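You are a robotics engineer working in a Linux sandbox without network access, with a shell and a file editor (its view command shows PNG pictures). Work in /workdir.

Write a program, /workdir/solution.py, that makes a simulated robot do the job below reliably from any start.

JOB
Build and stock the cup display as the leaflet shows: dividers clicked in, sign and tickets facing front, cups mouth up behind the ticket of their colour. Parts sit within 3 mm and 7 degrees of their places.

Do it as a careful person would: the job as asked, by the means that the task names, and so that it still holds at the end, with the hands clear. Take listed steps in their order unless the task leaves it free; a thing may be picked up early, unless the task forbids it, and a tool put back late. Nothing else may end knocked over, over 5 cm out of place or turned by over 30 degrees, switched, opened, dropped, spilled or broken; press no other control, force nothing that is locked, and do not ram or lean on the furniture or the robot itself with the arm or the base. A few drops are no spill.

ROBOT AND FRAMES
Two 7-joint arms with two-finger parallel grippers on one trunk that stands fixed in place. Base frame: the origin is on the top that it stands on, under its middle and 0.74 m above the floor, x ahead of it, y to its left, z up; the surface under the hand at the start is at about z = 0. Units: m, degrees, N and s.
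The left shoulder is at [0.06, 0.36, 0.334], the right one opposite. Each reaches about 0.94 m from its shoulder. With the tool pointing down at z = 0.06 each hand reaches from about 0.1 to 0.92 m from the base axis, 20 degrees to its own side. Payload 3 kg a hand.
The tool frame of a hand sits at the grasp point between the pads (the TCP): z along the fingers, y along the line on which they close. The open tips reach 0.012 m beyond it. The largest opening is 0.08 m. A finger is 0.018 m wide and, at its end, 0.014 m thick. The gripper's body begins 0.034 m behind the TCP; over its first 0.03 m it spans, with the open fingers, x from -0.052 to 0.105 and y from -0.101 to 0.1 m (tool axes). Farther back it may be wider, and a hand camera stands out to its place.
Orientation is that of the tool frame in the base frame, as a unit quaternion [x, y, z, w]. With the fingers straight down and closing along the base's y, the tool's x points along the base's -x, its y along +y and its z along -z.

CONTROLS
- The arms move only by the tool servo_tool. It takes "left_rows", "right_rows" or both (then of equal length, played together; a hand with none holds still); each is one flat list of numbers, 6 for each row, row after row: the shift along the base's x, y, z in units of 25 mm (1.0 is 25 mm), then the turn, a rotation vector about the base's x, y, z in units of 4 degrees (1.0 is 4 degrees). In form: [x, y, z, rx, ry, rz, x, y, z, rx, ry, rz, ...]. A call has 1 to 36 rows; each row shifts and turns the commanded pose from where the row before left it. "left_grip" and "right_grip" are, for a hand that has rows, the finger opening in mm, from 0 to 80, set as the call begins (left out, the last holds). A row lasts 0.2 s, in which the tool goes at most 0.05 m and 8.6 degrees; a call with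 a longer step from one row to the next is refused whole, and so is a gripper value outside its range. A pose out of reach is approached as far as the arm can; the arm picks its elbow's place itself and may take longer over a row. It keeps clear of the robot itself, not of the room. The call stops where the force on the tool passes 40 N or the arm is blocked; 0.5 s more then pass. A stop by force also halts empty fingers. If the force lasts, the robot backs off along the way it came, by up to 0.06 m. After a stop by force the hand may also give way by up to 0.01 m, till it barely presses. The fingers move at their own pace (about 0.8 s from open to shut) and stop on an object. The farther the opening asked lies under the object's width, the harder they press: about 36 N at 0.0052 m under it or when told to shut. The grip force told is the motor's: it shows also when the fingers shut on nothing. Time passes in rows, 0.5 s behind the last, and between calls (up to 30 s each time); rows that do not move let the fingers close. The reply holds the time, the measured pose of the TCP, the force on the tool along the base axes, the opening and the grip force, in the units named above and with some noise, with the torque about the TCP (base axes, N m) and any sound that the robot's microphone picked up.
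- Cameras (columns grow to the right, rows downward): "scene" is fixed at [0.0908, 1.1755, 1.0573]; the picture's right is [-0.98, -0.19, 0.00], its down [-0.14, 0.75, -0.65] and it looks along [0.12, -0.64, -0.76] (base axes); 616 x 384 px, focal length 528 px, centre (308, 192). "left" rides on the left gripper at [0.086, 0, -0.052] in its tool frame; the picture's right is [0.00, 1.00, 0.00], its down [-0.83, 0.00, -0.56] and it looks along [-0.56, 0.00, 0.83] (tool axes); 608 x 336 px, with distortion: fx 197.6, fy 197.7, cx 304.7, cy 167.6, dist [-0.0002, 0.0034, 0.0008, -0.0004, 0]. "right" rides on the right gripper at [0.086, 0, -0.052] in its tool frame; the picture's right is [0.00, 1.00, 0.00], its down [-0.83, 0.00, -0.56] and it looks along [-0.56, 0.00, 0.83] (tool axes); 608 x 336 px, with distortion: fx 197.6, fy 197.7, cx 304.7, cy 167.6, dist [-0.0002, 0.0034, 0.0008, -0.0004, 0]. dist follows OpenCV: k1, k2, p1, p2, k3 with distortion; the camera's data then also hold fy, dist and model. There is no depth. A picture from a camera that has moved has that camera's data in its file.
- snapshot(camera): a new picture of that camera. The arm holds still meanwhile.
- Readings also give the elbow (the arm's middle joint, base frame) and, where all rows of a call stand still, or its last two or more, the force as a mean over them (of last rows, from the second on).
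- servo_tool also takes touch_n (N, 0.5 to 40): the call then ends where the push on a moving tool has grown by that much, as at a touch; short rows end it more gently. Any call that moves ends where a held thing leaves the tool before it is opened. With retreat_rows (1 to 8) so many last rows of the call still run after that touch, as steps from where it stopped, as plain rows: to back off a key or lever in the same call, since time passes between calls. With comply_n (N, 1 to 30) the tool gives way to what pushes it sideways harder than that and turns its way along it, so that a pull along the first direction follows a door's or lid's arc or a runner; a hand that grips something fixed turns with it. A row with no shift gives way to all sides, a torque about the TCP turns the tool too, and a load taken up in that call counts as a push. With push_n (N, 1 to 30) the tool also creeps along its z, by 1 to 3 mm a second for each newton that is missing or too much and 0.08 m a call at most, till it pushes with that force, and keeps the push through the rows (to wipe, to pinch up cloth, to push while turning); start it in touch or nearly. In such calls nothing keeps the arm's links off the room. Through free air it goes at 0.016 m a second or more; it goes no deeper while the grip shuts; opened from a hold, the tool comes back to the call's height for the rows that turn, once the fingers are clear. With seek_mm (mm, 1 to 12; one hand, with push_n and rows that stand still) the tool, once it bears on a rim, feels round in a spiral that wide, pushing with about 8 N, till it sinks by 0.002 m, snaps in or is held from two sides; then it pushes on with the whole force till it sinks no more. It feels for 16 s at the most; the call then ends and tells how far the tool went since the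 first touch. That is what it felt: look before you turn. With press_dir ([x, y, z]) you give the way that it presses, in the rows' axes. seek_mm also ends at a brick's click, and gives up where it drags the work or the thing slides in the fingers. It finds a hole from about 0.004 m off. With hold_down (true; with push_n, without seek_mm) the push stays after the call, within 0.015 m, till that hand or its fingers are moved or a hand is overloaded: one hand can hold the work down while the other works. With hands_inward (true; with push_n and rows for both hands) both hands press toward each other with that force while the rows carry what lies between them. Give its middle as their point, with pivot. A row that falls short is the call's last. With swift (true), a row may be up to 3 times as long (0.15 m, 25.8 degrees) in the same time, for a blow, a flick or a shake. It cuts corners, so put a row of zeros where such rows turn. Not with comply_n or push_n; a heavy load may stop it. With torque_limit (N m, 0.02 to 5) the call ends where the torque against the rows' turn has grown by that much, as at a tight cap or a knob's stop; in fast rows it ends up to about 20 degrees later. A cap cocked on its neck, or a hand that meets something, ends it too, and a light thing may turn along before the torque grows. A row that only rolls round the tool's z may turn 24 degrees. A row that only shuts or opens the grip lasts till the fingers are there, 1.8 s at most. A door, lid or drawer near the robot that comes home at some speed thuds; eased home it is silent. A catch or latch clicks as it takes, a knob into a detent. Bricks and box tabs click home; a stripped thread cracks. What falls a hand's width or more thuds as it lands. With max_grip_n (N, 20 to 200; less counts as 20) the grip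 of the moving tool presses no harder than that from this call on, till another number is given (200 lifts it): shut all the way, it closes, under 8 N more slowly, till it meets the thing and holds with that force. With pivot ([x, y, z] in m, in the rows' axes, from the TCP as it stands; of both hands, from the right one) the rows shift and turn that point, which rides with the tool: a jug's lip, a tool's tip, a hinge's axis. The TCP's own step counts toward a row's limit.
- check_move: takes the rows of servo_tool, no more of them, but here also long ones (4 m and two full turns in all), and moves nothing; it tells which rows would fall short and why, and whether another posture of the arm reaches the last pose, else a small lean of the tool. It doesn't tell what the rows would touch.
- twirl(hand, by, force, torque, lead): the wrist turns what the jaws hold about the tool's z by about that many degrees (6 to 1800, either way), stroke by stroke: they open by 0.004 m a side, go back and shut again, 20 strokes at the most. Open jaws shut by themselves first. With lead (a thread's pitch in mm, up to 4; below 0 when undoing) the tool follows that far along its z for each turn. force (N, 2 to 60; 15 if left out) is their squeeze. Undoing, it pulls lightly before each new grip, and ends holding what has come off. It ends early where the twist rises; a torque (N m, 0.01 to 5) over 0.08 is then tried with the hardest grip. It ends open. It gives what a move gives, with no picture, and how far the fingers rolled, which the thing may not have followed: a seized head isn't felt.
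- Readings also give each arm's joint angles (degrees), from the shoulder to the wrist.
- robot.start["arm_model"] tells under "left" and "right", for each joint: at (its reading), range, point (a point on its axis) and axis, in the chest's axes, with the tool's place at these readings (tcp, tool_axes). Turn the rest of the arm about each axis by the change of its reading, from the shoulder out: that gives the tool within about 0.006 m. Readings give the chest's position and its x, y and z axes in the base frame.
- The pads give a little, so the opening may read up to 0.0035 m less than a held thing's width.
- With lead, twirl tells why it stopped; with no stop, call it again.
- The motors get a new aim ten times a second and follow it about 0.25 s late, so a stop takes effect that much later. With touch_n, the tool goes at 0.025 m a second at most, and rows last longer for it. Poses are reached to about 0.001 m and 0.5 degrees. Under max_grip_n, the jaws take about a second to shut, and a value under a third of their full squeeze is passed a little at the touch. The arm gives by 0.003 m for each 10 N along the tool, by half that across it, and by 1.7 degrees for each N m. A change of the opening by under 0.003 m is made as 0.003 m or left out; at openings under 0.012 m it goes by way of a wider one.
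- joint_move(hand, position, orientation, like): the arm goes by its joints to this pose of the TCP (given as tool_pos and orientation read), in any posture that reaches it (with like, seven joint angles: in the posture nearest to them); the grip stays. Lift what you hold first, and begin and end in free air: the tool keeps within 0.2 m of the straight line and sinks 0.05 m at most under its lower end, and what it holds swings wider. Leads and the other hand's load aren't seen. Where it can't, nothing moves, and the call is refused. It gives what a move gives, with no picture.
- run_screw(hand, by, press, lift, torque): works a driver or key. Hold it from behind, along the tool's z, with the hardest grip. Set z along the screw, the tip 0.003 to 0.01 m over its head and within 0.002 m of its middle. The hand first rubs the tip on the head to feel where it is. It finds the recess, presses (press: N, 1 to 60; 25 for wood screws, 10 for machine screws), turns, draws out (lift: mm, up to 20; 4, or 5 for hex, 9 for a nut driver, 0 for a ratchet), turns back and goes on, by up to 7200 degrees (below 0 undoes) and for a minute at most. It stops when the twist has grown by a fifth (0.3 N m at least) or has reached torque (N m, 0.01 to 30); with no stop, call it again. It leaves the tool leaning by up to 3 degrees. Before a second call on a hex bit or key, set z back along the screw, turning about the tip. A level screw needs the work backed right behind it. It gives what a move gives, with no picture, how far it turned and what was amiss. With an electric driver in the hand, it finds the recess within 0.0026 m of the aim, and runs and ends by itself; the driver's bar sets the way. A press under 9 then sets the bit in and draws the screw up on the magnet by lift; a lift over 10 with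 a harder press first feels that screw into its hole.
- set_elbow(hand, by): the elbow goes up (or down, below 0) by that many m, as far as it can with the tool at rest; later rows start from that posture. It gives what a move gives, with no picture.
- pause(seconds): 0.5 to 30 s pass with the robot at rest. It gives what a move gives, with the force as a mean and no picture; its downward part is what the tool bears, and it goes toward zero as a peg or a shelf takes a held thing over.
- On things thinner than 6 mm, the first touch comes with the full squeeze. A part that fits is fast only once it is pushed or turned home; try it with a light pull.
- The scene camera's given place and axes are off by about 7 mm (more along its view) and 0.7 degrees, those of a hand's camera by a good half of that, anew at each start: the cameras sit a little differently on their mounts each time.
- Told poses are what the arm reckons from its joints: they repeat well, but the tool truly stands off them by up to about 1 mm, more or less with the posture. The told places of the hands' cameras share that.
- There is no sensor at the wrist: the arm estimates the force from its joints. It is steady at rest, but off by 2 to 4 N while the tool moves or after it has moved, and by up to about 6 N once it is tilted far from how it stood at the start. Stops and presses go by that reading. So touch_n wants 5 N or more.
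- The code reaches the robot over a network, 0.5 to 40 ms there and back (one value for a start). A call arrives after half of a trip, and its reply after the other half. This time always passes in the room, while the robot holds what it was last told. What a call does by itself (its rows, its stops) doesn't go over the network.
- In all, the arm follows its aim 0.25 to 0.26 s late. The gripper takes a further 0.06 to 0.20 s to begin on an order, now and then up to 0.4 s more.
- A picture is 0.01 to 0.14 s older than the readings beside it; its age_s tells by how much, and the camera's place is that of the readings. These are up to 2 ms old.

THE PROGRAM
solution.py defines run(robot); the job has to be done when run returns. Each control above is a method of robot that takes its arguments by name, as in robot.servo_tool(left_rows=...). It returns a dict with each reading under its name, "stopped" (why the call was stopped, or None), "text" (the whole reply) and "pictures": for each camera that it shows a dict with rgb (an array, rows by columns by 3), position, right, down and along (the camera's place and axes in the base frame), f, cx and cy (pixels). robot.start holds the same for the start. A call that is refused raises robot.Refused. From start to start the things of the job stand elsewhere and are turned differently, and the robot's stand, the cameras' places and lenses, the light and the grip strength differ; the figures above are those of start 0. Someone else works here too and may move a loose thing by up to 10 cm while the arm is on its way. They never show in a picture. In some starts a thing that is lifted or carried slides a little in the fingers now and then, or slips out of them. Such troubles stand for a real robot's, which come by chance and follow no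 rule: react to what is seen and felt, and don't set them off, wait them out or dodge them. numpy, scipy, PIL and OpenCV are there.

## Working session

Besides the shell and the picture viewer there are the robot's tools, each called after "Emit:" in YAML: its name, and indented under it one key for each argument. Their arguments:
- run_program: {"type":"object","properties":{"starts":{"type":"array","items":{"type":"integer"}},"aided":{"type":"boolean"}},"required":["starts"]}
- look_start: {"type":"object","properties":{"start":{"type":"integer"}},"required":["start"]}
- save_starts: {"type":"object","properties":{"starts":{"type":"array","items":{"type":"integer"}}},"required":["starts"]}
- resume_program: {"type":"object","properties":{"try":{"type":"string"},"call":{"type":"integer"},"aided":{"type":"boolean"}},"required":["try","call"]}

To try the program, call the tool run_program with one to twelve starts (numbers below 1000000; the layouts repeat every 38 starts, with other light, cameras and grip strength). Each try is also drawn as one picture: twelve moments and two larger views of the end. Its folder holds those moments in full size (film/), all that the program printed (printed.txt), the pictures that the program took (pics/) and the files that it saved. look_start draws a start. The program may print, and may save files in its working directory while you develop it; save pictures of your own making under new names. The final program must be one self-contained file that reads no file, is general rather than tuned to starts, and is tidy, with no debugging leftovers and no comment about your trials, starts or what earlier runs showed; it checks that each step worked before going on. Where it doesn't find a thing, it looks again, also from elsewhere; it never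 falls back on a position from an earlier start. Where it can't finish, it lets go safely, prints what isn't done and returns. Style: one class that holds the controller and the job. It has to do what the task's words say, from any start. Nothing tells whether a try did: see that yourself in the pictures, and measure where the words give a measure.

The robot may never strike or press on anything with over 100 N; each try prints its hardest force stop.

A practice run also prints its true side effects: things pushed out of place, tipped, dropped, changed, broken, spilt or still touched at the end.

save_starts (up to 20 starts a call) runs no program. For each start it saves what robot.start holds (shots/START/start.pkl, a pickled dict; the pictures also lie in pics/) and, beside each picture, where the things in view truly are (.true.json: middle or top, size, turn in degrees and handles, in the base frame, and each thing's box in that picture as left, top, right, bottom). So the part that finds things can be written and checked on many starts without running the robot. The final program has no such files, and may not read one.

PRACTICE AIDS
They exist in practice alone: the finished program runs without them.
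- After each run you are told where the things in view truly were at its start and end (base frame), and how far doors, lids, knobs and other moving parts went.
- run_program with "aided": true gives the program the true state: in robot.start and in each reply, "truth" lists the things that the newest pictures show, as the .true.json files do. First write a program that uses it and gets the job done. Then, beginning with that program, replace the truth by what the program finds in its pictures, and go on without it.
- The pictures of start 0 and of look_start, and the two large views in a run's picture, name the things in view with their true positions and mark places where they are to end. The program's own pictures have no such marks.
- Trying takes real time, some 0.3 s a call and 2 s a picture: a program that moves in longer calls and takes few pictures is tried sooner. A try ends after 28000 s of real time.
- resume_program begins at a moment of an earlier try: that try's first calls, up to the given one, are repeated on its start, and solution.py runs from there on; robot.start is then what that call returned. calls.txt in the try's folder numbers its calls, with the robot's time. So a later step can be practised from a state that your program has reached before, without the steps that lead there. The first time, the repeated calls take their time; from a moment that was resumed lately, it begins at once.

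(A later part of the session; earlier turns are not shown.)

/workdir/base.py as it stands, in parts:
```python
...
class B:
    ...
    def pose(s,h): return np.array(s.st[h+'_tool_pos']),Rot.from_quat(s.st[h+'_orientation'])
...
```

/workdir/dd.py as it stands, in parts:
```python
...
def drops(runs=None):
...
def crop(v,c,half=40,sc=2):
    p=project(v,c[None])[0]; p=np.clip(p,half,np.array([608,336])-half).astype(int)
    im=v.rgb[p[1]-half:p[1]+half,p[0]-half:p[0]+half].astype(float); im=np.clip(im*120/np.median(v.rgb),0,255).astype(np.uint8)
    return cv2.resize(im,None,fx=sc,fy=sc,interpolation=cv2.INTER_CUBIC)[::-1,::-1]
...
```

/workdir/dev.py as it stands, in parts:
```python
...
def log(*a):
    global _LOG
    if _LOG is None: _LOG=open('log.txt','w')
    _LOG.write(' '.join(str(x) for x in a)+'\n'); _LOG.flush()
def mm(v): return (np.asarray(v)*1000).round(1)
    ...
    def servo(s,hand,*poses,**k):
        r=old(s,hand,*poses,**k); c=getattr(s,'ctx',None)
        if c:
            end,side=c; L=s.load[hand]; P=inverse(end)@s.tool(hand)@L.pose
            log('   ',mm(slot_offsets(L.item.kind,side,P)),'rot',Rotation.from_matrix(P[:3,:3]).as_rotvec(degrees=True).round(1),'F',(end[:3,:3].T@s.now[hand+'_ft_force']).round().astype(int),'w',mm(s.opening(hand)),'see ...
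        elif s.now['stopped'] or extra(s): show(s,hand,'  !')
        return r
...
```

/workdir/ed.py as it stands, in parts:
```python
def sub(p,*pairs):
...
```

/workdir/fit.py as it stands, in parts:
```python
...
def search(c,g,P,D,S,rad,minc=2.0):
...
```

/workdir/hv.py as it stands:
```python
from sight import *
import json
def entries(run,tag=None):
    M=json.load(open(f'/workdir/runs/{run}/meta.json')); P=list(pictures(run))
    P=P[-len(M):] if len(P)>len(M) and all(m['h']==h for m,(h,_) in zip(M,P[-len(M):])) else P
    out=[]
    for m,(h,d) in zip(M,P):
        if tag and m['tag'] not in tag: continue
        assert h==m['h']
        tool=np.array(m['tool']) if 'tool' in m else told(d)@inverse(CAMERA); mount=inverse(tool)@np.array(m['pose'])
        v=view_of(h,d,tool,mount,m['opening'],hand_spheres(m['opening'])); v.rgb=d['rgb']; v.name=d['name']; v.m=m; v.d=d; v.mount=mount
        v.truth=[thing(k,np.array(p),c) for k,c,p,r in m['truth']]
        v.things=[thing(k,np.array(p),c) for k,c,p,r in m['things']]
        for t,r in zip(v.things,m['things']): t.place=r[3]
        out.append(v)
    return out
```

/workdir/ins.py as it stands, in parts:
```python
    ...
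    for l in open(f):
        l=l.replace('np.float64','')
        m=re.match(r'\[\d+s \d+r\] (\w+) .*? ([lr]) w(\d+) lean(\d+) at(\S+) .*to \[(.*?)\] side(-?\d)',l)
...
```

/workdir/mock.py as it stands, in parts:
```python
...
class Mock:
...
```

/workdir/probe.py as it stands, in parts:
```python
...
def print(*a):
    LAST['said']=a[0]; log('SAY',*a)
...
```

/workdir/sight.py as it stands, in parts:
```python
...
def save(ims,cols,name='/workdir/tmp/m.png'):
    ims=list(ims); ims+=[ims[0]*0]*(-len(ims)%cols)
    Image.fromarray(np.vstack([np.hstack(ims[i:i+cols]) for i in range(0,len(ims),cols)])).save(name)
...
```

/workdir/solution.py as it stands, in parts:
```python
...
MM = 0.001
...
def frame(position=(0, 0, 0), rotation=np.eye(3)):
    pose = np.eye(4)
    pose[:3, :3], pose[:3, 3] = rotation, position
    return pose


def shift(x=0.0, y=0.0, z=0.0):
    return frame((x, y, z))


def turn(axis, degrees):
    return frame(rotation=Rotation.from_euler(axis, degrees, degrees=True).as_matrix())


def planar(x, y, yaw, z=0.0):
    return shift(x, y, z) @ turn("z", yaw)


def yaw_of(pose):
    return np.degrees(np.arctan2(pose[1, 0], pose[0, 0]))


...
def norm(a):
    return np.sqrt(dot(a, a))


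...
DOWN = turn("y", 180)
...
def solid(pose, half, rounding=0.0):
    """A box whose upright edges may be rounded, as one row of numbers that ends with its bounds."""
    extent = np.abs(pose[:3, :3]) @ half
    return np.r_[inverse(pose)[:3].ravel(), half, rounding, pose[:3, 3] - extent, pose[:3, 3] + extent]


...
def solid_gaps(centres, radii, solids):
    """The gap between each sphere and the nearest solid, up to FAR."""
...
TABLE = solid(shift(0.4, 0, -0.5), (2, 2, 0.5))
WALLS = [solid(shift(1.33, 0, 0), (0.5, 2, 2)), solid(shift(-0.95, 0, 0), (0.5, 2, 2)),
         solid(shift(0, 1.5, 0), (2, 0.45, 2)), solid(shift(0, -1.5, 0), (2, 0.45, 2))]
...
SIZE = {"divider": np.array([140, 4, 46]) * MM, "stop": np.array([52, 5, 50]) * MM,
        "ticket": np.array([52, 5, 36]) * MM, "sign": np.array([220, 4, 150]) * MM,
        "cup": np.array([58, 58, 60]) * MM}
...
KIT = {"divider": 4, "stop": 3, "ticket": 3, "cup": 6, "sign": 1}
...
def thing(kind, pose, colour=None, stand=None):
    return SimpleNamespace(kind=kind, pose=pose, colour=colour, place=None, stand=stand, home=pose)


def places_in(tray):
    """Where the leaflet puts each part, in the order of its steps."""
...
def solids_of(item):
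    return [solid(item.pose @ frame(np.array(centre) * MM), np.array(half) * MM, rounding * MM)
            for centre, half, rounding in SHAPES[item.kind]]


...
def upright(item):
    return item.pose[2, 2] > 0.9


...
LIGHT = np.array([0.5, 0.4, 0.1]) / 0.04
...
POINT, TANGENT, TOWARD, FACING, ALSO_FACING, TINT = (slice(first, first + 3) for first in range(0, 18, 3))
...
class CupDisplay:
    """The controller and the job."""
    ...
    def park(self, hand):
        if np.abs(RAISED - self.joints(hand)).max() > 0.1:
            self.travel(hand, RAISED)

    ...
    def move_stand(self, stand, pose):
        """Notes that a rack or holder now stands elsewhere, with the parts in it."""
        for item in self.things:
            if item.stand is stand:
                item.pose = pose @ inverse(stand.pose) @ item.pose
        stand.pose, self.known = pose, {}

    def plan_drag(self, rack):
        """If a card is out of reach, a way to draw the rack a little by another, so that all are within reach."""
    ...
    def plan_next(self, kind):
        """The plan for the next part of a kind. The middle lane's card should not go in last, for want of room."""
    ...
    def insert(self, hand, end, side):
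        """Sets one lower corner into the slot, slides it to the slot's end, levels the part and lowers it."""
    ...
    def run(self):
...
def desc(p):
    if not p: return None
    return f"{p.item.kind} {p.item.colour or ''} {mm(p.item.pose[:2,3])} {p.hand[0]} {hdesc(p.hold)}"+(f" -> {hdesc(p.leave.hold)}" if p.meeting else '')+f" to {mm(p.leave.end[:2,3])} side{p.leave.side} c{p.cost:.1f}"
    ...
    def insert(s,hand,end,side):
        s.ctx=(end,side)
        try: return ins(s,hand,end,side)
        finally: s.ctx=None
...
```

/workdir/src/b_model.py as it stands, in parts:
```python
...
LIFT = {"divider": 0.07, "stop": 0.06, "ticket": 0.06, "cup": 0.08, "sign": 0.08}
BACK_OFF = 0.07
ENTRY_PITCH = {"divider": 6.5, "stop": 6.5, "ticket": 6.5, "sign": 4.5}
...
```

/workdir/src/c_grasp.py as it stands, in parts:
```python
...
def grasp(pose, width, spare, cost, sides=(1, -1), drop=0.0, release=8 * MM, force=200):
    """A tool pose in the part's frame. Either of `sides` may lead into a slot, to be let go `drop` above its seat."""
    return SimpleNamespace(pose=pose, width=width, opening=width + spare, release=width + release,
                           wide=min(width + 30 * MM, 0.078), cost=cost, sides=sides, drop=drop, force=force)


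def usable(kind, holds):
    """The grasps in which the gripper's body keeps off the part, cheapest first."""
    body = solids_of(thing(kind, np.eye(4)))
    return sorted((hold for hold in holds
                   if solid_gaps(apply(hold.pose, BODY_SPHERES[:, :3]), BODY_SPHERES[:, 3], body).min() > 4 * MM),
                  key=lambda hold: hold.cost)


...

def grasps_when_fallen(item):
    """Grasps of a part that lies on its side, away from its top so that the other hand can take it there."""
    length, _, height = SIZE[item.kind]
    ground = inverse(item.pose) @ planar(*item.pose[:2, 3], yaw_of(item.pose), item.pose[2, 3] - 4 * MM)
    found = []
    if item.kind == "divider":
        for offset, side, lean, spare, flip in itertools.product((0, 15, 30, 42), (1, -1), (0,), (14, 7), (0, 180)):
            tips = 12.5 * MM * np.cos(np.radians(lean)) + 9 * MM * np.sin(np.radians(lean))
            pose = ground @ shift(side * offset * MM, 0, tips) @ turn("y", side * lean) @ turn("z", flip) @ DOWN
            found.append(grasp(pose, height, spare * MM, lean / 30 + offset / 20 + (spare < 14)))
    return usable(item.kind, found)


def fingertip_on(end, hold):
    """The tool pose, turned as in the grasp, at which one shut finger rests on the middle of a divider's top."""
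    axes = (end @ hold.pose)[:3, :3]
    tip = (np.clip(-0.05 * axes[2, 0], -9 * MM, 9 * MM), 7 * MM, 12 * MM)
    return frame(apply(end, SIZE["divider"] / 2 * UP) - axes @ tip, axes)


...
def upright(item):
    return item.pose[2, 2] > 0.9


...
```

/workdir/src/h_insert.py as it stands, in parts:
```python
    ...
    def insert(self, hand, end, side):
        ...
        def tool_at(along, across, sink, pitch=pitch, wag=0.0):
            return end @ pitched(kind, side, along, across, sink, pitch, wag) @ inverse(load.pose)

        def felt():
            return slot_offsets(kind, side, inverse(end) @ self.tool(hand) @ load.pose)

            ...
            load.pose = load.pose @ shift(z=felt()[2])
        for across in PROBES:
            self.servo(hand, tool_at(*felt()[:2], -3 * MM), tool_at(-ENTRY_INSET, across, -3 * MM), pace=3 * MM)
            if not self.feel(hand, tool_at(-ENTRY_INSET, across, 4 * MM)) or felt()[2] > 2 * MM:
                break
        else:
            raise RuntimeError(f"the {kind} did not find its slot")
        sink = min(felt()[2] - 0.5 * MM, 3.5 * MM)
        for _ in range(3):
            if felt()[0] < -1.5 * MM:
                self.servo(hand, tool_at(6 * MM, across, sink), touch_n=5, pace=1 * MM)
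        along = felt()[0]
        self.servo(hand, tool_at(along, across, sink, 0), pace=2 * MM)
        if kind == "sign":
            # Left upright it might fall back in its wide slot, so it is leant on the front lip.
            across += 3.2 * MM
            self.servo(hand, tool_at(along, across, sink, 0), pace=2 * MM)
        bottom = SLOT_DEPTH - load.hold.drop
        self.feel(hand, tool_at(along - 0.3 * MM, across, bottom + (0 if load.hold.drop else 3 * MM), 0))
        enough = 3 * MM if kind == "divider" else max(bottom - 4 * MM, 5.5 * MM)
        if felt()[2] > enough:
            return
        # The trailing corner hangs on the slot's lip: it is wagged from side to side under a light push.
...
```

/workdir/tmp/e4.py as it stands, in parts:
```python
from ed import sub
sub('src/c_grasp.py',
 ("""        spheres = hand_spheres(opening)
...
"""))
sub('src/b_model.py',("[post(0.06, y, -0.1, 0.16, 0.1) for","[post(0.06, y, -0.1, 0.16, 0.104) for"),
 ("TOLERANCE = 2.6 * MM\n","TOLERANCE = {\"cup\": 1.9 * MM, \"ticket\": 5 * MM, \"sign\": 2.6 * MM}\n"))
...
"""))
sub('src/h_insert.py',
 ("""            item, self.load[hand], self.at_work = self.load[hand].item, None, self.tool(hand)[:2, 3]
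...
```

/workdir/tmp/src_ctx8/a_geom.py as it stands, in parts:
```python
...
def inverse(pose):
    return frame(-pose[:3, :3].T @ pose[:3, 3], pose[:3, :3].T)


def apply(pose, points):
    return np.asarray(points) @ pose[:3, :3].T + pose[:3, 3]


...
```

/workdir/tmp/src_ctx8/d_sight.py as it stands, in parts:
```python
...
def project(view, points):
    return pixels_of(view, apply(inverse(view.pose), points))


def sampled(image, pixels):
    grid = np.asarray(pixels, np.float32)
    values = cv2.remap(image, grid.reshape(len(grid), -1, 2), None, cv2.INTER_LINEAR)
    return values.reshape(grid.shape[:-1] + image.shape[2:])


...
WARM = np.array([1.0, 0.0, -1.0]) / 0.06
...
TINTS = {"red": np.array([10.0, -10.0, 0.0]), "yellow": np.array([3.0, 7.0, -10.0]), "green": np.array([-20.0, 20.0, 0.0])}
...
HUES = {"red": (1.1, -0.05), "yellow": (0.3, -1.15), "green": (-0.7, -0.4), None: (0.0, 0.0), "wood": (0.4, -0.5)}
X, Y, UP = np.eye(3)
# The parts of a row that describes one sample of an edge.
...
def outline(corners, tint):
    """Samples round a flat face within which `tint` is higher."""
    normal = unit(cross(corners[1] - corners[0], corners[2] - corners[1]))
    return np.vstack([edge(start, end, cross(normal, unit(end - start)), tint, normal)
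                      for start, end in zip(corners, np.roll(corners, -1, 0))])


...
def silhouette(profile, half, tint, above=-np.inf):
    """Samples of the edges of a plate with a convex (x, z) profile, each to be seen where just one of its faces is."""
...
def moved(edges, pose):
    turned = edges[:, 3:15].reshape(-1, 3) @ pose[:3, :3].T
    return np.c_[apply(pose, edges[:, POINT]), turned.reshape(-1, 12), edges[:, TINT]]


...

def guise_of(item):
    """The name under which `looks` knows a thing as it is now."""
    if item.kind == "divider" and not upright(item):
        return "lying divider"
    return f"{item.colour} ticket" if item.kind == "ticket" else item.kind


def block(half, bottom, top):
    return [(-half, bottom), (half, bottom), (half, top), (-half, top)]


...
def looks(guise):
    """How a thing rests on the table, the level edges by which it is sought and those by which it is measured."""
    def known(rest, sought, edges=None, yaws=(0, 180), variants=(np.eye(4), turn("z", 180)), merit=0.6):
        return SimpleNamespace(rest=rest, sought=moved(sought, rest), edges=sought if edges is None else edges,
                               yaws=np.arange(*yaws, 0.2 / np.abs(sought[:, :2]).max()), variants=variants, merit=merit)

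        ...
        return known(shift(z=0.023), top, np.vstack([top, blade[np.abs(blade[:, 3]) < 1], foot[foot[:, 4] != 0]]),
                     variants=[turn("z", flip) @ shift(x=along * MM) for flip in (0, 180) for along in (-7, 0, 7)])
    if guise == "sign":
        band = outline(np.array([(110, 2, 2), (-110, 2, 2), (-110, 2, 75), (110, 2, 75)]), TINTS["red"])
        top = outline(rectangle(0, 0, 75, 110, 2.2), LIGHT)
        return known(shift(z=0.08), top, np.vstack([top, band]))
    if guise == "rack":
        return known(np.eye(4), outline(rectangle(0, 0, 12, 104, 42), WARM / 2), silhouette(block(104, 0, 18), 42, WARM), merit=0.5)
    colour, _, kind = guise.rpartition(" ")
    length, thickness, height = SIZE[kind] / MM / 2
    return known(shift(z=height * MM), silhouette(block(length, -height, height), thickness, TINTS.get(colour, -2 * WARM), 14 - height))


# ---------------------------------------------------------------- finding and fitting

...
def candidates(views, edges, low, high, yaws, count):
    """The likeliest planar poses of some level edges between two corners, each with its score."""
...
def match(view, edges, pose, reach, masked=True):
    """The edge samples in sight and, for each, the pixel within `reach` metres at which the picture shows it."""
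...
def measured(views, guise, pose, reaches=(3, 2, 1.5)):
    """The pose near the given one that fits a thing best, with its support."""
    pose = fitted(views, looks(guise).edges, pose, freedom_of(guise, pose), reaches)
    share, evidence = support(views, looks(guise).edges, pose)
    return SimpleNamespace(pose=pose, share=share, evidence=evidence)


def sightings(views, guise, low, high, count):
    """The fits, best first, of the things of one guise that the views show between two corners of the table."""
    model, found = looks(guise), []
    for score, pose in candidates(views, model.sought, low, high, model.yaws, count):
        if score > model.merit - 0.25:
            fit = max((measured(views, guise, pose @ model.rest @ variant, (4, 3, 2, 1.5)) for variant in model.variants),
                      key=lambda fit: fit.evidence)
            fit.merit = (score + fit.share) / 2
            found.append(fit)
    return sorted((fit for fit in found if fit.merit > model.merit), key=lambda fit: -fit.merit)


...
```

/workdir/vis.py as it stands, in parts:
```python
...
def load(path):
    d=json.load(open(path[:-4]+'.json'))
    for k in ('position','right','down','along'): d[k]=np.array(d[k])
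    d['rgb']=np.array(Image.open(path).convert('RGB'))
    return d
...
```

```bash
cd /workdir && cat > plan2.py <<'E'
"plan2.py <layouts> [-v] [kind]: plans from the surveyed things of earlier runs"
import sys,json,time,glob,re; sys.path.insert(0,'/workdir')
from solution import *
import solution as S, mock
def surveyed(k):
    for f in sorted(glob.glob('/workdir/runs/0[3-9]*/meta.json'))[::-1]:
        if int(re.search(r'start(\d+)',f).group(1))%38==k:
            for m in json.load(open(f)):
                if isinstance(m,dict) and len(m.get('things',[]))>=20 and not any(t[3] for t in m['things']): return m['things']
def scene(k):
    s=CupDisplay(mock.Mock(S,k)); s.things=[thing(a,np.array(p),c) for a,c,p,_ in surveyed(k)]
    s.tray=s.things[0]; s.rack=next(t for t in s.things if t.kind=='rack')
    for t in s.things:
        if t.kind in('stop','ticket'): t.stand=s.rack
    s.fixtures=[TABLE,*WALLS,solid(shift(.615,s.tray.pose[1,3]+.1,.133)@turn('y',35.6)@shift(.05),(.06,.22,.17))]
    s.places=places_in(s.tray.pose); s.park('left'); s.park('right'); return s
def play(s,kind,verbose=False):
    o=[]
    while any(t.kind==kind and not t.place for t in s.things) and len(o)<14:
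        d=kind in('stop','ticket') and s.plan_drag(s.rack)
        if d: o.append('DRAG'); s.move_stand(s.rack,frame(d.step)@s.rack.pose)
        try: p=s.plan_next(kind)
        except RuntimeError as e: o.append('FAIL'); s.things=[t for t in s.things if t.kind!=kind or t.place]; break
        if verbose: print(desc(p))
        p.item.pose=p.leave.end; p.item.stand=None
        if any(p.place is q for q in s.places): p.place.item=p.item; p.item.place=p.place; o.append(('H' if p.meeting else '')+('e' if p.leave.hold.drop else '')+'%.1f'%p.cost)
        else: o.append('Hstand' if p.meeting else 'stand' if upright(p.item) else 'lay')
    return kind[0]+':'+','.join(o)
if __name__=='__main__':
    for k in [int(a) for a in sys.argv[1:] if a.isdigit()]:
        s=scene(k); t0=time.time(); only=[a for a in sys.argv if a in SIZE] or KIT
        print(k,'y%.2f'%s.tray.pose[1,3],*[play(s,kind,'-v' in sys.argv) for kind in only],'t',round(time.time()-t0),flush=True)
E
python3 plan2.py 1 3 6 12 19 25 27 32 33 divider -v | grep -E "w46|^[0-9]" | cut -c1-170
```

```text
divider  [266.4 600.2] l w46 lean96 at[0,-8,0] op60 -> w4 lean36 at[-40,0,21] op20 to [302.2 510. ] side0 c4.0
1 y0.33 d:2.0,2.3,2.5,Hstand,2.2 t 9
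divider  [262.4 293.8] r w46 lean96 at[0,-8,0] op53 -> w4 lean24 at[40,0,14] op20 to [302.  234.8] side1 c2.5
3 y0.13 d:1.9,1.0,2.4,H2.5 t 3
divider  [307.3 152.1] r w46 lean96 at[0,-8,0] op60 -> w4 lean24 at[-40,0,14] op20 to [302.   35.2] side-1 c1.0
6 y-0.07 d:1.6,1.5,1.0,H1.0 t 1
divider  [292.4 296.5] r w46 lean96 at[0,8,0] op60 -> w4 lean24 at[-40,0,14] op20 to [302.2  65.2] side-1 c1.1
divider  [212.7 376.1] r w46 lean96 at[-30,-8,0] op60 -> w4 lean24 at[25,0,21] op20 to [302.4 135.2] side1 c3.4
12 y0.03 d:1.2,1.0,H1.1,H3.4 t 1
divider  [220.2 325.6] r w46 lean96 at[0,-8,0] op60 -> w4 lean24 at[40,0,14] op20 to [301.5 234.8] side1 c2.0
19 y0.13 d:1.1,2.5,2.6,H2.0 t 6
divider  [186.5 807.9] l w46 lean96 at[0,-8,0] op60 -> w4 lean24 at[-40,0,14] op20 to [452.8 429.4] side0 c3.3
25 y0.43 d:2.4,3.2,2.7,Hstand,2.2 t 12
divider  [279.5 302.8] r w46 lean96 at[0,-8,0] op60 -> w4 lean24 at[-40,0,14] op20 to [301.8  34.8] side-1 c1.1
27 y-0.07 d:1.9,1.4,1.0,H1.1 t 3
divider  [294.5 515.8] l w46 lean96 at[-15,-8,0] op60 -> w4 lean24 at[25,0,21] op20 to [301.9 334.9] side1 c2.6
32 y0.23 d:1.9,2.8,3.0,H2.6 t 7
divider  [287.7 409.4] l w46 lean96 at[0,-8,0] op60 -> w4 lean24 at[-40,0,14] op20 to [302.3 135.1] side-1 c2.2
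33 y0.03 d:1.3,1.0,0.8,H2.2 t 0
```

```bash
cd /workdir && cat dd.py | cut -c1-240; grep -h -A1 "DROP" runs/035_*/log.txt | grep -v "^--" | head -0; python3 - <<'E'
import glob,re
for f in sorted(glob.glob('/workdir/runs/035_*/log.txt')):
    L=open(f).read().split('\n'); ty=re.search(r'tray \[\S+\s+([-\d.]+)',L[0]).group(1); out=[]
    for i,l in enumerate(L):
        m=re.match(r'\[\d+s\] DROP (\w+) (\w+)',l)
        if m:
            r=next((x for x in L[i+1:i+12] if x.startswith('   from') or x.startswith('   fail')),'')
            a=re.findall(r'[-\d.]+',r)
            if 'from' in r:
                a=list(map(float,a)); out.append(f"{m.group(2)[0:2]}/{m.group(1)[0]} z{a[2]:.0f}->"+(f"({a[3]:.0f},{a[4]-float(ty):.0f},{a[5]:.0f}) t{a[7]:.0f}" if len(a)>7 else '?'))
    print(f[18:26],' | '.join(out))
E
```

```text
from hv import *
import glob
def drops(runs=None):
    out=[]
    for f in sorted(glob.glob('/workdir/runs/03[5-9]_*/log.txt')):
        run=f.split('/')[-2]
        if 'DROP' not in open(f).read() or (runs and run not in runs): continue
        V=entries(run,['drop']); G={}
        for v in V:
            if 'drop' in v.m: G.setdefault(v.m['drop'][3],[]).append(v)
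        prev=[]
        for n,vs in G.items():
            kind,col,at,_=vs[0].m['drop']; at=np.array(at)
            name={'stop':'front stop','ticket':f'{col} price ticket','cup':f'small {col} cup','sign':'header sign','divider':'lane divider'}[kind]
            c=[t for t in vs[0].m['raw'] if t['name']==name and all(norm(np.array(t['centre'])-o.pose[:3,3])>.004 for o in vs[0].things if o.kind==kind) and all(norm(np.array(t['centre'])-p)>.004 for p in prev)]
            if not c: continue
            t=min(c,key=lambda t:norm(np.array(t['centre'])[:2]-at[:2,3])); prev.append(np.array(t['centre']))
            out.append(SimpleNamespace(run=run,kind=kind,colour=col,at=at,views=vs,t=t,c=np.array(t['centre'])))
    return out
def crop(v,c,half=40,sc=2):
    p=project(v,c[None])[0]; p=np.clip(p,half,np.array([608,336])-half).astype(int)
    im=v.rgb[p[1]-half:p[1]+half,p[0]-half:p[0]+half].astype(float); im=np.clip(im*120/np.median(v.rgb),0,255).astype(np.uint8)
    return cv2.resize(im,None,fx=sc,fy=sc,interpolation=cv2.INTER_CUBIC)[::-1,::-1]
if __name__=='__main__':
    D=[d for d in drops() if d.kind=='stop' and d.t['tilt']>5]
    for d in D: print(d.run,d.t['centre'],d.t['yaw'],d.t['tilt'])
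    save([crop(d.views[i],d.c) for i in (0,1,2) for d in D[:8]],len(D[:8]))Traceback (most recent call last):
  File "<stdin>", line 10, in <module>
ValueError: could not convert string to float: '-'
```

```bash
cd /workdir && cat hv.py | cut -c1-240; python3 - <<'E'
from dd import *
import collections
D=drops(); G=collections.defaultdict(list)
for d in D:
    tray=d.views[0].things[0].pose; c=mm(apply(inverse(tray),d.c)).astype(int)
    where='tray' if abs(c[0])<125 and abs(c[1])<140 else 'out'
    G[d.kind].append(f"z{d.at[2,3]*1000:.0f}>{where}{'' if where=='out' else tuple(c[:2].tolist())} z{c[2]} t{d.t['tilt']}".replace(', ',','))
for k,v in G.items(): print(k,len(v),' | '.join(sorted(v,key=lambda s:s.split('>')[1])))
E
```

```text
from sight import *
import json
def entries(run,tag=None):
    M=json.load(open(f'/workdir/runs/{run}/meta.json')); P=list(pictures(run))
    P=P[-len(M):] if len(P)>len(M) and all(m['h']==h for m,(h,_) in zip(M,P[-len(M):])) else P
    out=[]
    for m,(h,d) in zip(M,P):
        if tag and m['tag'] not in tag: continue
        assert h==m['h']
        tool=np.array(m['tool']) if 'tool' in m else told(d)@inverse(CAMERA); mount=inverse(tool)@np.array(m['pose'])
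        v=view_of(h,d,tool,mount,m['opening'],hand_spheres(m['opening'])); v.rgb=d['rgb']; v.name=d['name']; v.m=m; v.d=d; v.mount=mount
        v.truth=[thing(k,np.array(p),c) for k,c,p,r in m['truth']]
        v.things=[thing(k,np.array(p),c) for k,c,p,r in m['things']]
        for t,r in zip(v.things,m['things']): t.place=r[3]
        out.append(v)
    return out
stop 15 z128>out z25 t180 | z105>out z3 t90 | z135>out z3 t90 | z96>out z30 t0 | z61>out z30 t0 | z65>out z30 t0 | z88>out z30 t0 | z66>out z30 t0 | z83>out z30 t0 | z98>out z30 t0 | z104>tray(-37,72) z9 t90 | z104>tray(-40,0) z9 t90 | z104>tray(-45,1) z18 t86 | z105>tray(-76,-31) z43 t180 | z104>tray(-77,-27) z43 t180
ticket 14 z93>out z12 t53 | z88>out z23 t0 | z55>out z23 t0 | z79>out z23 t0 | z89>out z23 t0 | z93>out z23 t0 | z58>out z23 t0 | z85>out z23 t0 | z97>out z23 t0 | z119>out z3 t90 | z110>out z3 t90 | z185>tray(-76,0) z24 t0 | z97>tray(-97,-10) z31 t20 | z124>tray(-98,-77) z31 t18
cup 23 z78>out z30 t0 | z116>out z30 t0 | z87>out z30 t0 | z84>out z30 t0 | z74>out z30 t0 | z120>out z30 t0 | z71>out z30 t0 | z64>out z30 t0 | z83>out z30 t0 | z77>out z30 t0 | z63>out z30 t0 | z94>out z30 t0 | z60>out z30 t0 | z98>out z30 t0 | z117>tray(-35,1) z36 t0 | z116>tray(-35,70) z36 t0 | z116>tray(-35,70) z50 t0 | z116>tray(-36,1) z36 t0 | z116>tray(-46,-4) z36 t0 | z110>tray(119,-101) z30 t0 | z109>tray(121,-114) z30 t0 | z117>tray(28,0) z43 t40 | z110>tray(71,-122) z67 t52
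sign 6 z176>out z13 t97 | z165>out z14 t98 | z129>out z80 t4 | z180>tray(81,0) z87 t3 | z179>tray(87,7) z87 t6 | z186>tray(94,76) z39 t67
```

```bash
cd /workdir && grep -l "SURVEY" runs/03[346]_*/log.txt runs/040*/log.txt | wc -l; grep -A4 "RECOVER.*slipped" runs/03[3-9]_*/log.txt runs/04*/log.txt | grep -E "RECOVER|truth|missing" | sed 's/np.float64//g; s/array//g; s/runs\///; s/\/log.txt//' | cut -c1-200; grep "SLID" runs/03[3-9]_*/log.txt runs/04*/log.txt | sed 's/runs\///; s/\/log.txt//' | tr '\n' ' '; grep -h slipped runs/041*/printed.txt
```

```text
30
034_start0:  RECOVER 954s RuntimeError: a cup slipped out of the left hand stopped in row 3 (left hand): the held thing left the tool; the commanded pose is now the  [('l', ([540.8,  49.8, 138.5]), (0
034_start0-    truth ticket red [204. 400.  30.] (-90.0, 15) off 70.3 now 70.3
034_start0-    truth cup red [541.  75.  30.] (-88.0, 0) off 101.6 now 1.0
034_start0-    missing ['ticket']
034_start12:  RECOVER 372s RuntimeError: a divider slipped out of the right hand stopped in row 2 (right hand): the held thing left the tool; the commanded pose is now the [('r', ([256.1, 367.2,  83.5
034_start12-    missing []
034_start0:    SLID -4.0 034_start1:    SLID -4.6 034_start11:    SLID -2.8 034_start12:    SLID -15.0 034_start12:    SLID -4.5 034_start14:    SLID -12.4 034_start3:    SLID 2.4 034_start6:    SLID 2.0 036_start43:    SLID -2.1 036_start54:    SLID -3.2 
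```

```bash
cd /workdir && python3 - <<'E'
from dd import *
D=drops()
S_=[d for d in D if d.kind=='stop' and d.t['tilt']>5]; T_=[d for d in D if d.kind=='ticket' and (d.t['tilt']>5 or d.at[2,3]>.15)]
for d in S_+T_: print(d.run,d.kind,d.t['centre'],d.t['yaw'],d.t['tilt'],len(d.views))
ims=[crop(d.views[i],d.c,36,2) for i in (0,1,2) for d in S_[:8]]+[crop(d.views[i],d.c,36,2) for i in (0,1,2) for d in (T_+T_)[:8]]
save(ims,8)
E
```

```text
035_start1 stop [0.226, 0.298, 0.043] 91.0 180 3
035_start1 stop [0.225, 0.302, 0.043] 84.0 180 3
035_start1 stop [0.169, 0.31, 0.003] 90.0 90 3
035_start25 stop [0.261, 0.431, 0.009] 94.0 90 3
035_start25 stop [0.256, 0.432, 0.018] -16.0 86 3
035_start32 stop [0.264, 0.302, 0.009] -5.0 90 3
035_start33 stop [0.223, 0.273, 0.025] 93.0 180 3
035_start6 stop [0.137, -0.11, 0.003] 159.0 90 3
035_start1 ticket [0.204, 0.252, 0.031] -89.0 18 3
035_start19 ticket [0.19, -0.023, 0.012] -118.0 53 3
035_start32 ticket [0.193, 0.061, 0.003] 90.0 90 3
035_start32 ticket [0.232, -0.073, 0.003] 173.0 90 3
035_start33 ticket [0.205, 0.02, 0.031] -90.0 20 3
035_start6 ticket [0.226, -0.07, 0.024] -90.0 0 3
```

View /workdir/tmp/m.png

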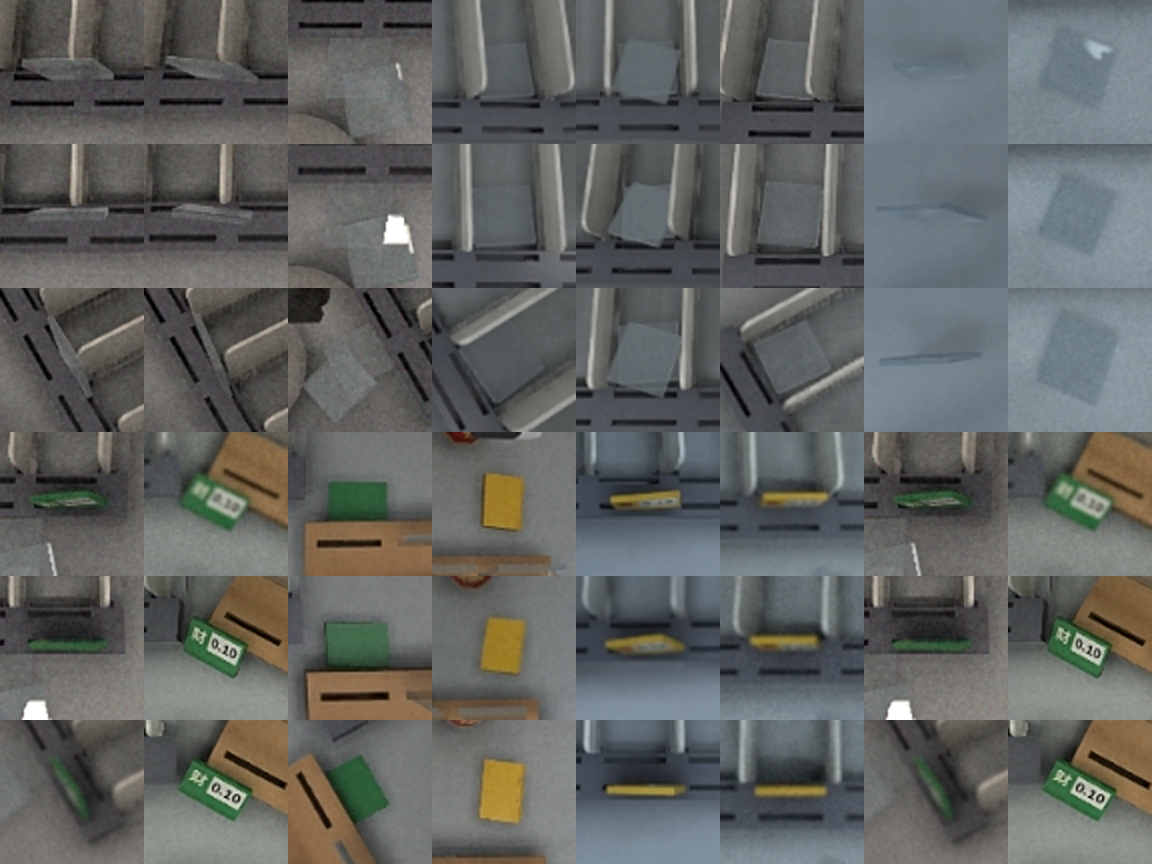

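```bash
cd /workdir
python3 - <<'E'
from ed import sub
sub('src/c_grasp.py',(('def grasps_when_fallen(item):','def fingertip_on'),'''def grasps_when_fallen(item):
    """Grasps of a flat part that lies on its face, by two edges. One that leans lets the part swing."""
    length, thickness, height = SIZE[item.kind]
    ground = inverse(item.pose) @ planar(*item.pose[:2, 3], yaw_of(item.pose), item.pose[2, 3] - REST_HEIGHT[item.kind])
    ways = [(height, shift(x=offset * MM), abs(offset) / 20) for offset in (0, 15, -15, 30, -30, 42, -42)
            if abs(offset) * MM < length / 2 - 9 * MM]
    ways += [(length, shift(y=offset * MM) @ turn("z", 90), abs(offset) / 20) for offset in (0, 9, -9) if length < 0.07]
    found = []
    for (width, spot, cost), lean, spare, flip in itertools.product(ways, (0, 10, -10), (14, 7), (0, 180)):
        tips = 12.5 * MM * np.cos(np.radians(lean)) + 9 * MM * np.sin(np.radians(abs(lean)))
        pose = ground @ spot @ shift(z=tips) @ turn("y", lean) @ turn("z", flip) @ DOWN
        found.append(grasp(pose, width, spare * MM, cost + 3 * bool(lean) + (spare < 14)))
    return usable(item.kind, found)


'''),
('return item.pose[2, 2] > 0.9','return item.pose[2, 2] > 0.7'))
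sub('src/b_model.py',('BACK_OFF = 0.07','REST_HEIGHT = {"divider": 4 * MM, "stop": 2.5 * MM, "ticket": 2.5 * MM}\nBACK_OFF = 0.07'))
sub('src/h_insert.py',('''        for _ in range(3):
            if felt()[0] < -1.5 * MM:
                self.servo(hand, tool_at(6 * MM, across, sink), touch_n=5, pace=1 * MM)
''','''        for _ in range(3):
            unhindered = self.servo(hand, tool_at(6.5 * MM, across, sink), touch_n=5, pace=1 * MM)
            if felt()[0] > -1.5 * MM:
                break
        if unhindered and kind != "sign":
            raise RuntimeError(f"the {kind} did not meet the end of its slot")
'''))
sub('src/d_sight.py',(('def guise_of(item):','def block('),'''def guise_of(item):
    """The name under which `looks` knows a thing as it is now."""
    name = f"{item.colour} ticket" if item.kind == "ticket" else item.kind
    return name if upright(item) else f"lying {name}"


'''),
(('    colour, _, kind = guise.rpartition(" ")','# ---------------------------------------------------------------- finding'),'''    colour, _, kind = guise.removeprefix("lying ").rpartition(" ")
    length, thickness, height = SIZE[kind] / MM / 2
    profile = block(length, -height, height)
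    if not guise.startswith("lying"):
        return known(shift(z=height * MM), silhouette(profile, thickness, TINTS.get(colour, -2 * WARM), 14 - height))
    tint = TINTS.get(colour, LYING_STOP)
    return known(shift(z=thickness * MM) @ turn("x", 90), outline(np.array([(x, thickness, z) for x, z in profile[::-1]]), tint),
                 silhouette(profile, thickness, tint), variants=[np.eye(4), *(turn(axis, 180) for axis in "xyz")])


'''),
('X, Y, UP = np.eye(3)','LYING_STOP = -2 * WARM\nX, Y, UP = np.eye(3)'),
('''def sightings(views, guise, low, high, count):
    """The fits, best first, of the things of one guise that the views show between two corners of the table."""
    model, found = looks(guise), []
    for score, pose in candidates(views, model.sought, low, high, model.yaws, count):
        if score > model.merit - 0.25:
            fit = max((measured(views, guise, pose @ model.rest @ variant, (4, 3, 2, 1.5)) for variant in model.variants),
                      key=lambda fit: fit.evidence)
''','''def sightings(views, guise, low, high, count, ground=0.0):
    """The fits, best first, of the things of one guise that the views show between two corners of a level top."""
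    model, found, up = looks(guise), [], shift(z=ground)
    for score, pose in candidates(views, moved(model.sought, up), low, high, model.yaws, count):
        if score > model.merit - 0.25:
            fit = max((measured(views, guise, up @ pose @ model.rest @ variant, (4, 3, 2, 1.5)) for variant in model.variants),
                      key=lambda fit: fit.evidence)
'''))
E
./build.sh dev.py && cat > ft.py <<'E'
from dd import *
import solution as S, sys, time
D=drops()
def show(d,fits): return ' '.join(f"[{f.tag} m{f.merit:.2f} s{f.share:.2f} e{mm(norm(f.pose[:3,3]-d.c))}]" for f in sorted(fits,key=lambda f:-f.merit)[:4])
for d in D:
    if d.kind not in('stop','ticket') or not (d.t['tilt']>5 or d.at[2,3]>.15): continue
    name=f'{d.colour} ticket' if d.colour else 'stop'; fits=[]; t0=time.time()
    for g in (name,'lying '+name):
        looks(g).merit=.3
        for ground in (0,6,19):
            for f in sightings(d.views,g,d.at[:2,3]-.16,d.at[:2,3]+.16,3,ground*MM): f.tag=g[0]+str(ground); fits.append(f)
    print(d.run[4:],d.kind,'z',mm(d.c[2]),'t',d.t['tilt'],show(d,fits),round(time.time()-t0))
E
python3 ft.py
```

```text
start1 stop z 43.0 t 180 [s19 m0.51 s0.50 e231.7] [s19 m0.48 s0.50 e191.9] [l19 m0.48 s0.55 e224.3] [s6 m0.47 s0.50 e193.6] 1
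start1 stop z 43.0 t 180 [s19 m0.51 s0.47 e233.4] [s6 m0.49 s0.51 e197.1] [s19 m0.47 s0.51 e193.4] [s19 m0.47 s0.50 e200.2] 1
start1 stop z 3.0 t 90 [s19 m0.50 s0.44 e224.2] [s19 m0.47 s0.52 e212.6] [s0 m0.47 s0.56 e216.5] [s6 m0.46 s0.54 e216.1] 1
start1 ticket z 31.0 t 18 [g6 m0.73 s0.67 e8.7] [g19 m0.68 s0.71 e6.3] [g0 m0.66 s0.62 e14.6] [g19 m0.33 s0.27 e150.3] 1
start19 ticket z 12.0 t 53 [l6 m0.61 s0.56 e4.3] [l0 m0.60 s0.58 e10.0] [l19 m0.57 s0.52 e10.2] [g19 m0.53 s0.52 e120.4] 1
start25 stop z 9.0 t 90 [s6 m0.36 s0.39 e100.7] [l6 m0.35 s0.30 e1.9] [l0 m0.35 s0.31 e7.8] [s0 m0.33 s0.38 e132.4] 1
start25 stop z 18.0 t 86 [s0 m0.63 s0.56 e222.6] [s19 m0.50 s0.52 e228.8] [s6 m0.49 s0.56 e222.3] [l19 m0.44 s0.38 e219.3] 1
start32 stop z 9.0 t 90 [s19 m0.60 s0.43 e279.7] [s6 m0.48 s0.51 e275.4] [s0 m0.44 s0.41 e276.2] [l19 m0.43 s0.47 e272.3] 1
start32 ticket z 3.0 t 90 [l0 m0.88 s0.84 e0.5] [l6 m0.80 s0.71 e5.7] [l19 m0.57 s0.43 e18.6] [g19 m0.53 s0.49 e73.5] 1
start32 ticket z 3.0 t 90 [l0 m0.89 s0.88 e0.6] [l6 m0.78 s0.70 e5.9] [l19 m0.48 s0.32 e19.8] [y19 m0.44 s0.44 e77.8] 1
start33 stop z 25.0 t 180 [s0 m0.47 s0.42 e222.0] [s0 m0.47 s0.43 e275.6] [s6 m0.43 s0.34 e221.4] [s0 m0.41 s0.31 e336.1] 1
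start33 ticket z 31.0 t 20 [y6 m0.66 s0.61 e9.3] [y19 m0.65 s0.70 e7.2] [y0 m0.57 s0.56 e15.9] 1
start6 stop z 3.0 t 90 [s0 m0.65 s0.68 e166.2] [s6 m0.51 s0.57 e164.0] [s19 m0.46 s0.48 e164.6] [l6 m0.41 s0.36 e182.1] 1
start6 ticket z 24.0 t 0 [y6 m0.70 s0.62 e2.2] [y0 m0.63 s0.50 e7.2] [y19 m0.62 s0.78 e13.0] 1
```

```bash
cd /workdir && python3 - <<'E'
from dd import *
D=[d for d in drops() if d.kind=='stop' and d.t['tilt']>5]
for d in D:
    for v in d.views:
        if d.t['tilt']<100:
            g=np.array([(x,y,0) for x in np.linspace(-.014,.014,7) for y in np.linspace(-.014,.014,7)])+d.c
            a=np.linspace(0,6.28,40); r=np.c_[np.cos(a),np.sin(a),0*a]*.042+d.c
            i=np.median(sampled(v.image,project(v,g)),0); o=np.median(sampled(v.image,project(v,r)),0)
            print(d.run[4:],mm(d.c),(i-o).round(3),'noise',np.std(sampled(v.image,project(v,g)),0).round(3))
E
```

```text
start1 [169. 310.   3.] [0.074 0.083 0.102] noise [0.042 0.05  0.055]
start1 [169. 310.   3.] [0.064 0.086 0.084] noise [0.037 0.045 0.049]
start1 [169. 310.   3.] [0.109 0.152 0.169] noise [0.048 0.055 0.066]
start25 [261. 431.   9.] [0.096 0.135 0.129] noise [0.111 0.099 0.088]
start25 [261. 431.   9.] [-0.005  0.041  0.083] noise [0.019 0.018 0.018]
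start25 [261. 431.   9.] [0.001 0.051 0.065] noise [0.013 0.014 0.013]
start25 [256. 432.  18.] [0.083 0.143 0.18 ] noise [0.005 0.006 0.007]
start25 [256. 432.  18.] [0.275 0.321 0.324] noise [0.01  0.008 0.007]
start25 [256. 432.  18.] [0.097 0.159 0.189] noise [0.012 0.011 0.01 ]
start32 [264. 302.   9.] [0.19  0.23  0.229] noise [0.054 0.045 0.038]
start32 [264. 302.   9.] [0.018 0.065 0.082] noise [0.017 0.017 0.018]
start32 [264. 302.   9.] [0.011 0.062 0.081] noise [0.019 0.017 0.019]
start6 [ 137. -110.    3.] [-0.147 -0.112 -0.094] noise [0.064 0.057 0.056]
start6 [ 137. -110.    3.] [-0.151 -0.116 -0.105] noise [0.016 0.014 0.015]
start6 [ 137. -110.    3.] [-0.16  -0.125 -0.11 ] noise [0.012 0.011 0.011]
```

```bash
cd /workdir && cat > ft2.py <<'E'
from dd import *
import solution as S, sys, time
D=[d for d in drops() if d.kind=='stop' and 5<d.t['tilt']<100]
for name,tint in (('-L-W',-LIGHT-WARM),('L-W',LIGHT-WARM),('-4W',-4*WARM),('cyan',np.array([-60.,40,20])),('cyan2',np.array([-100.,70,30]))):
    S.LYING_STOP=tint; looks.cache_clear(); looks('lying stop').merit=.2; print(name)
    for d in D:
        known=[row for t in d.views[0].things if t.kind not in('tray',) for row in solids_of(t)]
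        fits=[f for g in (0,6) for f in sightings(d.views,'lying stop',d.at[:2,3]-.16,d.at[:2,3]+.16,10,g*MM)]
        fits=[f for f in fits if solid_gaps(apply(f.pose,[(x,0,z) for x in(-.02,0,.02) for z in (-.02,0,.02)])+(0,0,.004),0.,known).min()>0]
        good=[f for f in fits if norm(f.pose[:2,3]-d.c[:2])<.005]; bad=[f for f in fits if norm(f.pose[:2,3]-d.c[:2])>.015]
        print('  ',d.run[4:],mm(d.c[2]),'true %.2f'%max([f.merit for f in good] or [0]),'false %.2f'%max([f.merit for f in bad] or [0]))
E
python3 ft2.py
```

```text
-L-W
   start1 3.0 true 0.00 false 0.52
   start25 9.0 true 0.00 false 0.60
   start25 18.0 true 0.00 false 0.45
   start32 9.0 true 0.00 false 0.58
   start6 3.0 true 0.62 false 0.55
L-W
   start1 3.0 true 0.47 false 0.58
   start25 9.0 true 0.61 false 0.54
   start25 18.0 true 0.67 false 0.51
   start32 9.0 true 0.77 false 0.53
   start6 3.0 true 0.00 false 0.53
-4W
   start1 3.0 true 0.00 false 0.56
   start25 9.0 true 0.51 false 0.45
   start25 18.0 true 0.53 false 0.45
   start32 9.0 true 0.56 false 0.40
   start6 3.0 true 0.56 false 0.41
cyan
   start1 3.0 true 0.30 false 0.44
   start25 9.0 true 0.45 false 0.35
   start25 18.0 true 0.45 false 0.32
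   start32 9.0 true 0.45 false 0.29
   start6 3.0 true 0.45 false 0.33
cyan2
   start1 3.0 true 0.41 false 0.57
   start25 9.0 true 0.58 false 0.47
   start25 18.0 true 0.59 false 0.44
   start32 9.0 true 0.58 false 0.38
   start6 3.0 true 0.61 false 0.42
```

```bash
cd /workdir && cat > ft2.py <<'E'
from dd import *
import solution as S, sys, time
D=[d for d in drops() if d.kind=='stop' and d.t['tilt']>100]
old=looks('stop')
for name,tint in (('L',LIGHT),('-L',-LIGHT),('L-W',LIGHT-WARM),('-4W',-4*WARM),('cyan2',np.array([-100.,70,30]))):
    e=old.edges.copy(); e[:,TINT]=tint; old.edges=e; old.sought=moved(e,old.rest); old.merit=.2; print(name)
    for d in D:
        known=[row for t in d.views[0].things if t.kind not in('tray',) for row in solids_of(t)]
        fits=[f for g in (0,6,18) for f in sightings(d.views,'stop',d.at[:2,3]-.16,d.at[:2,3]+.16,10,g*MM)]
        fits=[f for f in fits if solid_gaps(apply(f.pose,[(x,0,z) for x in(-.02,0,.02) for z in (-.02,0,.02)])+(0,0,.004),0.,known).min()>0]
        good=[f for f in fits if norm(f.pose[:2,3]-d.c[:2])<.005]; bad=[f for f in fits if norm(f.pose[:2,3]-d.c[:2])>.015]
        m=measured(d.views,'stop',planar(*d.c[:2],d.t['yaw'],d.c[2]))
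        print('  ',d.run[4:],mm(d.c[2]),'true %.2f'%max([f.merit for f in good] or [0]),'false %.2f'%max([f.merit for f in bad] or [0]),'share %.2f'%m.share,mm(m.pose[:3,3]-d.c))
E
python3 ft2.py
```

```text
L
   start1 43.0 true 0.71 false 0.56 share 0.87 [ 0.8 -1.   0. ]
   start1 43.0 true 0.69 false 0.55 share 0.91 [ 0.2 -0.8  0. ]
   start33 25.0 true 0.00 false 0.53 share 0.03 [-0.6 -0.1  0. ]
-L
   start1 43.0 true 0.00 false 0.72 share 0.29 [-2.4  1.6  0. ]
   start1 43.0 true 0.00 false 0.78 share 0.30 [-3.6  3.4  0. ]
   start33 25.0 true 0.00 false 0.78 share 0.47 [ 0.5 -0.7  0. ]
L-W
   start1 43.0 true 0.73 false 0.57 share 0.90 [ 0.8 -0.9  0. ]
   start1 43.0 true 0.71 false 0.57 share 0.93 [ 0.2 -0.8  0. ]
   start33 25.0 true 0.00 false 0.51 share 0.12 [-1.4 -0.3  0. ]
-4W
   start1 43.0 true 0.00 false 0.58 share 0.52 [ 0.6 -0.4  0. ]
   start1 43.0 true 0.00 false 0.63 share 0.50 [-0.2 -1.8  0. ]
   start33 25.0 true 0.00 false 0.63 share 0.75 [ 0.2 -0.9  0. ]
cyan2
   start1 43.0 true 0.58 false 0.58 share 0.66 [ 0.3 -0.2  0. ]
   start1 43.0 true 0.43 false 0.60 share 0.52 [0.5 0.5 0. ]
   start33 25.0 true 0.00 false 0.60 share 0.78 [ 0.2 -1.   0. ]
```

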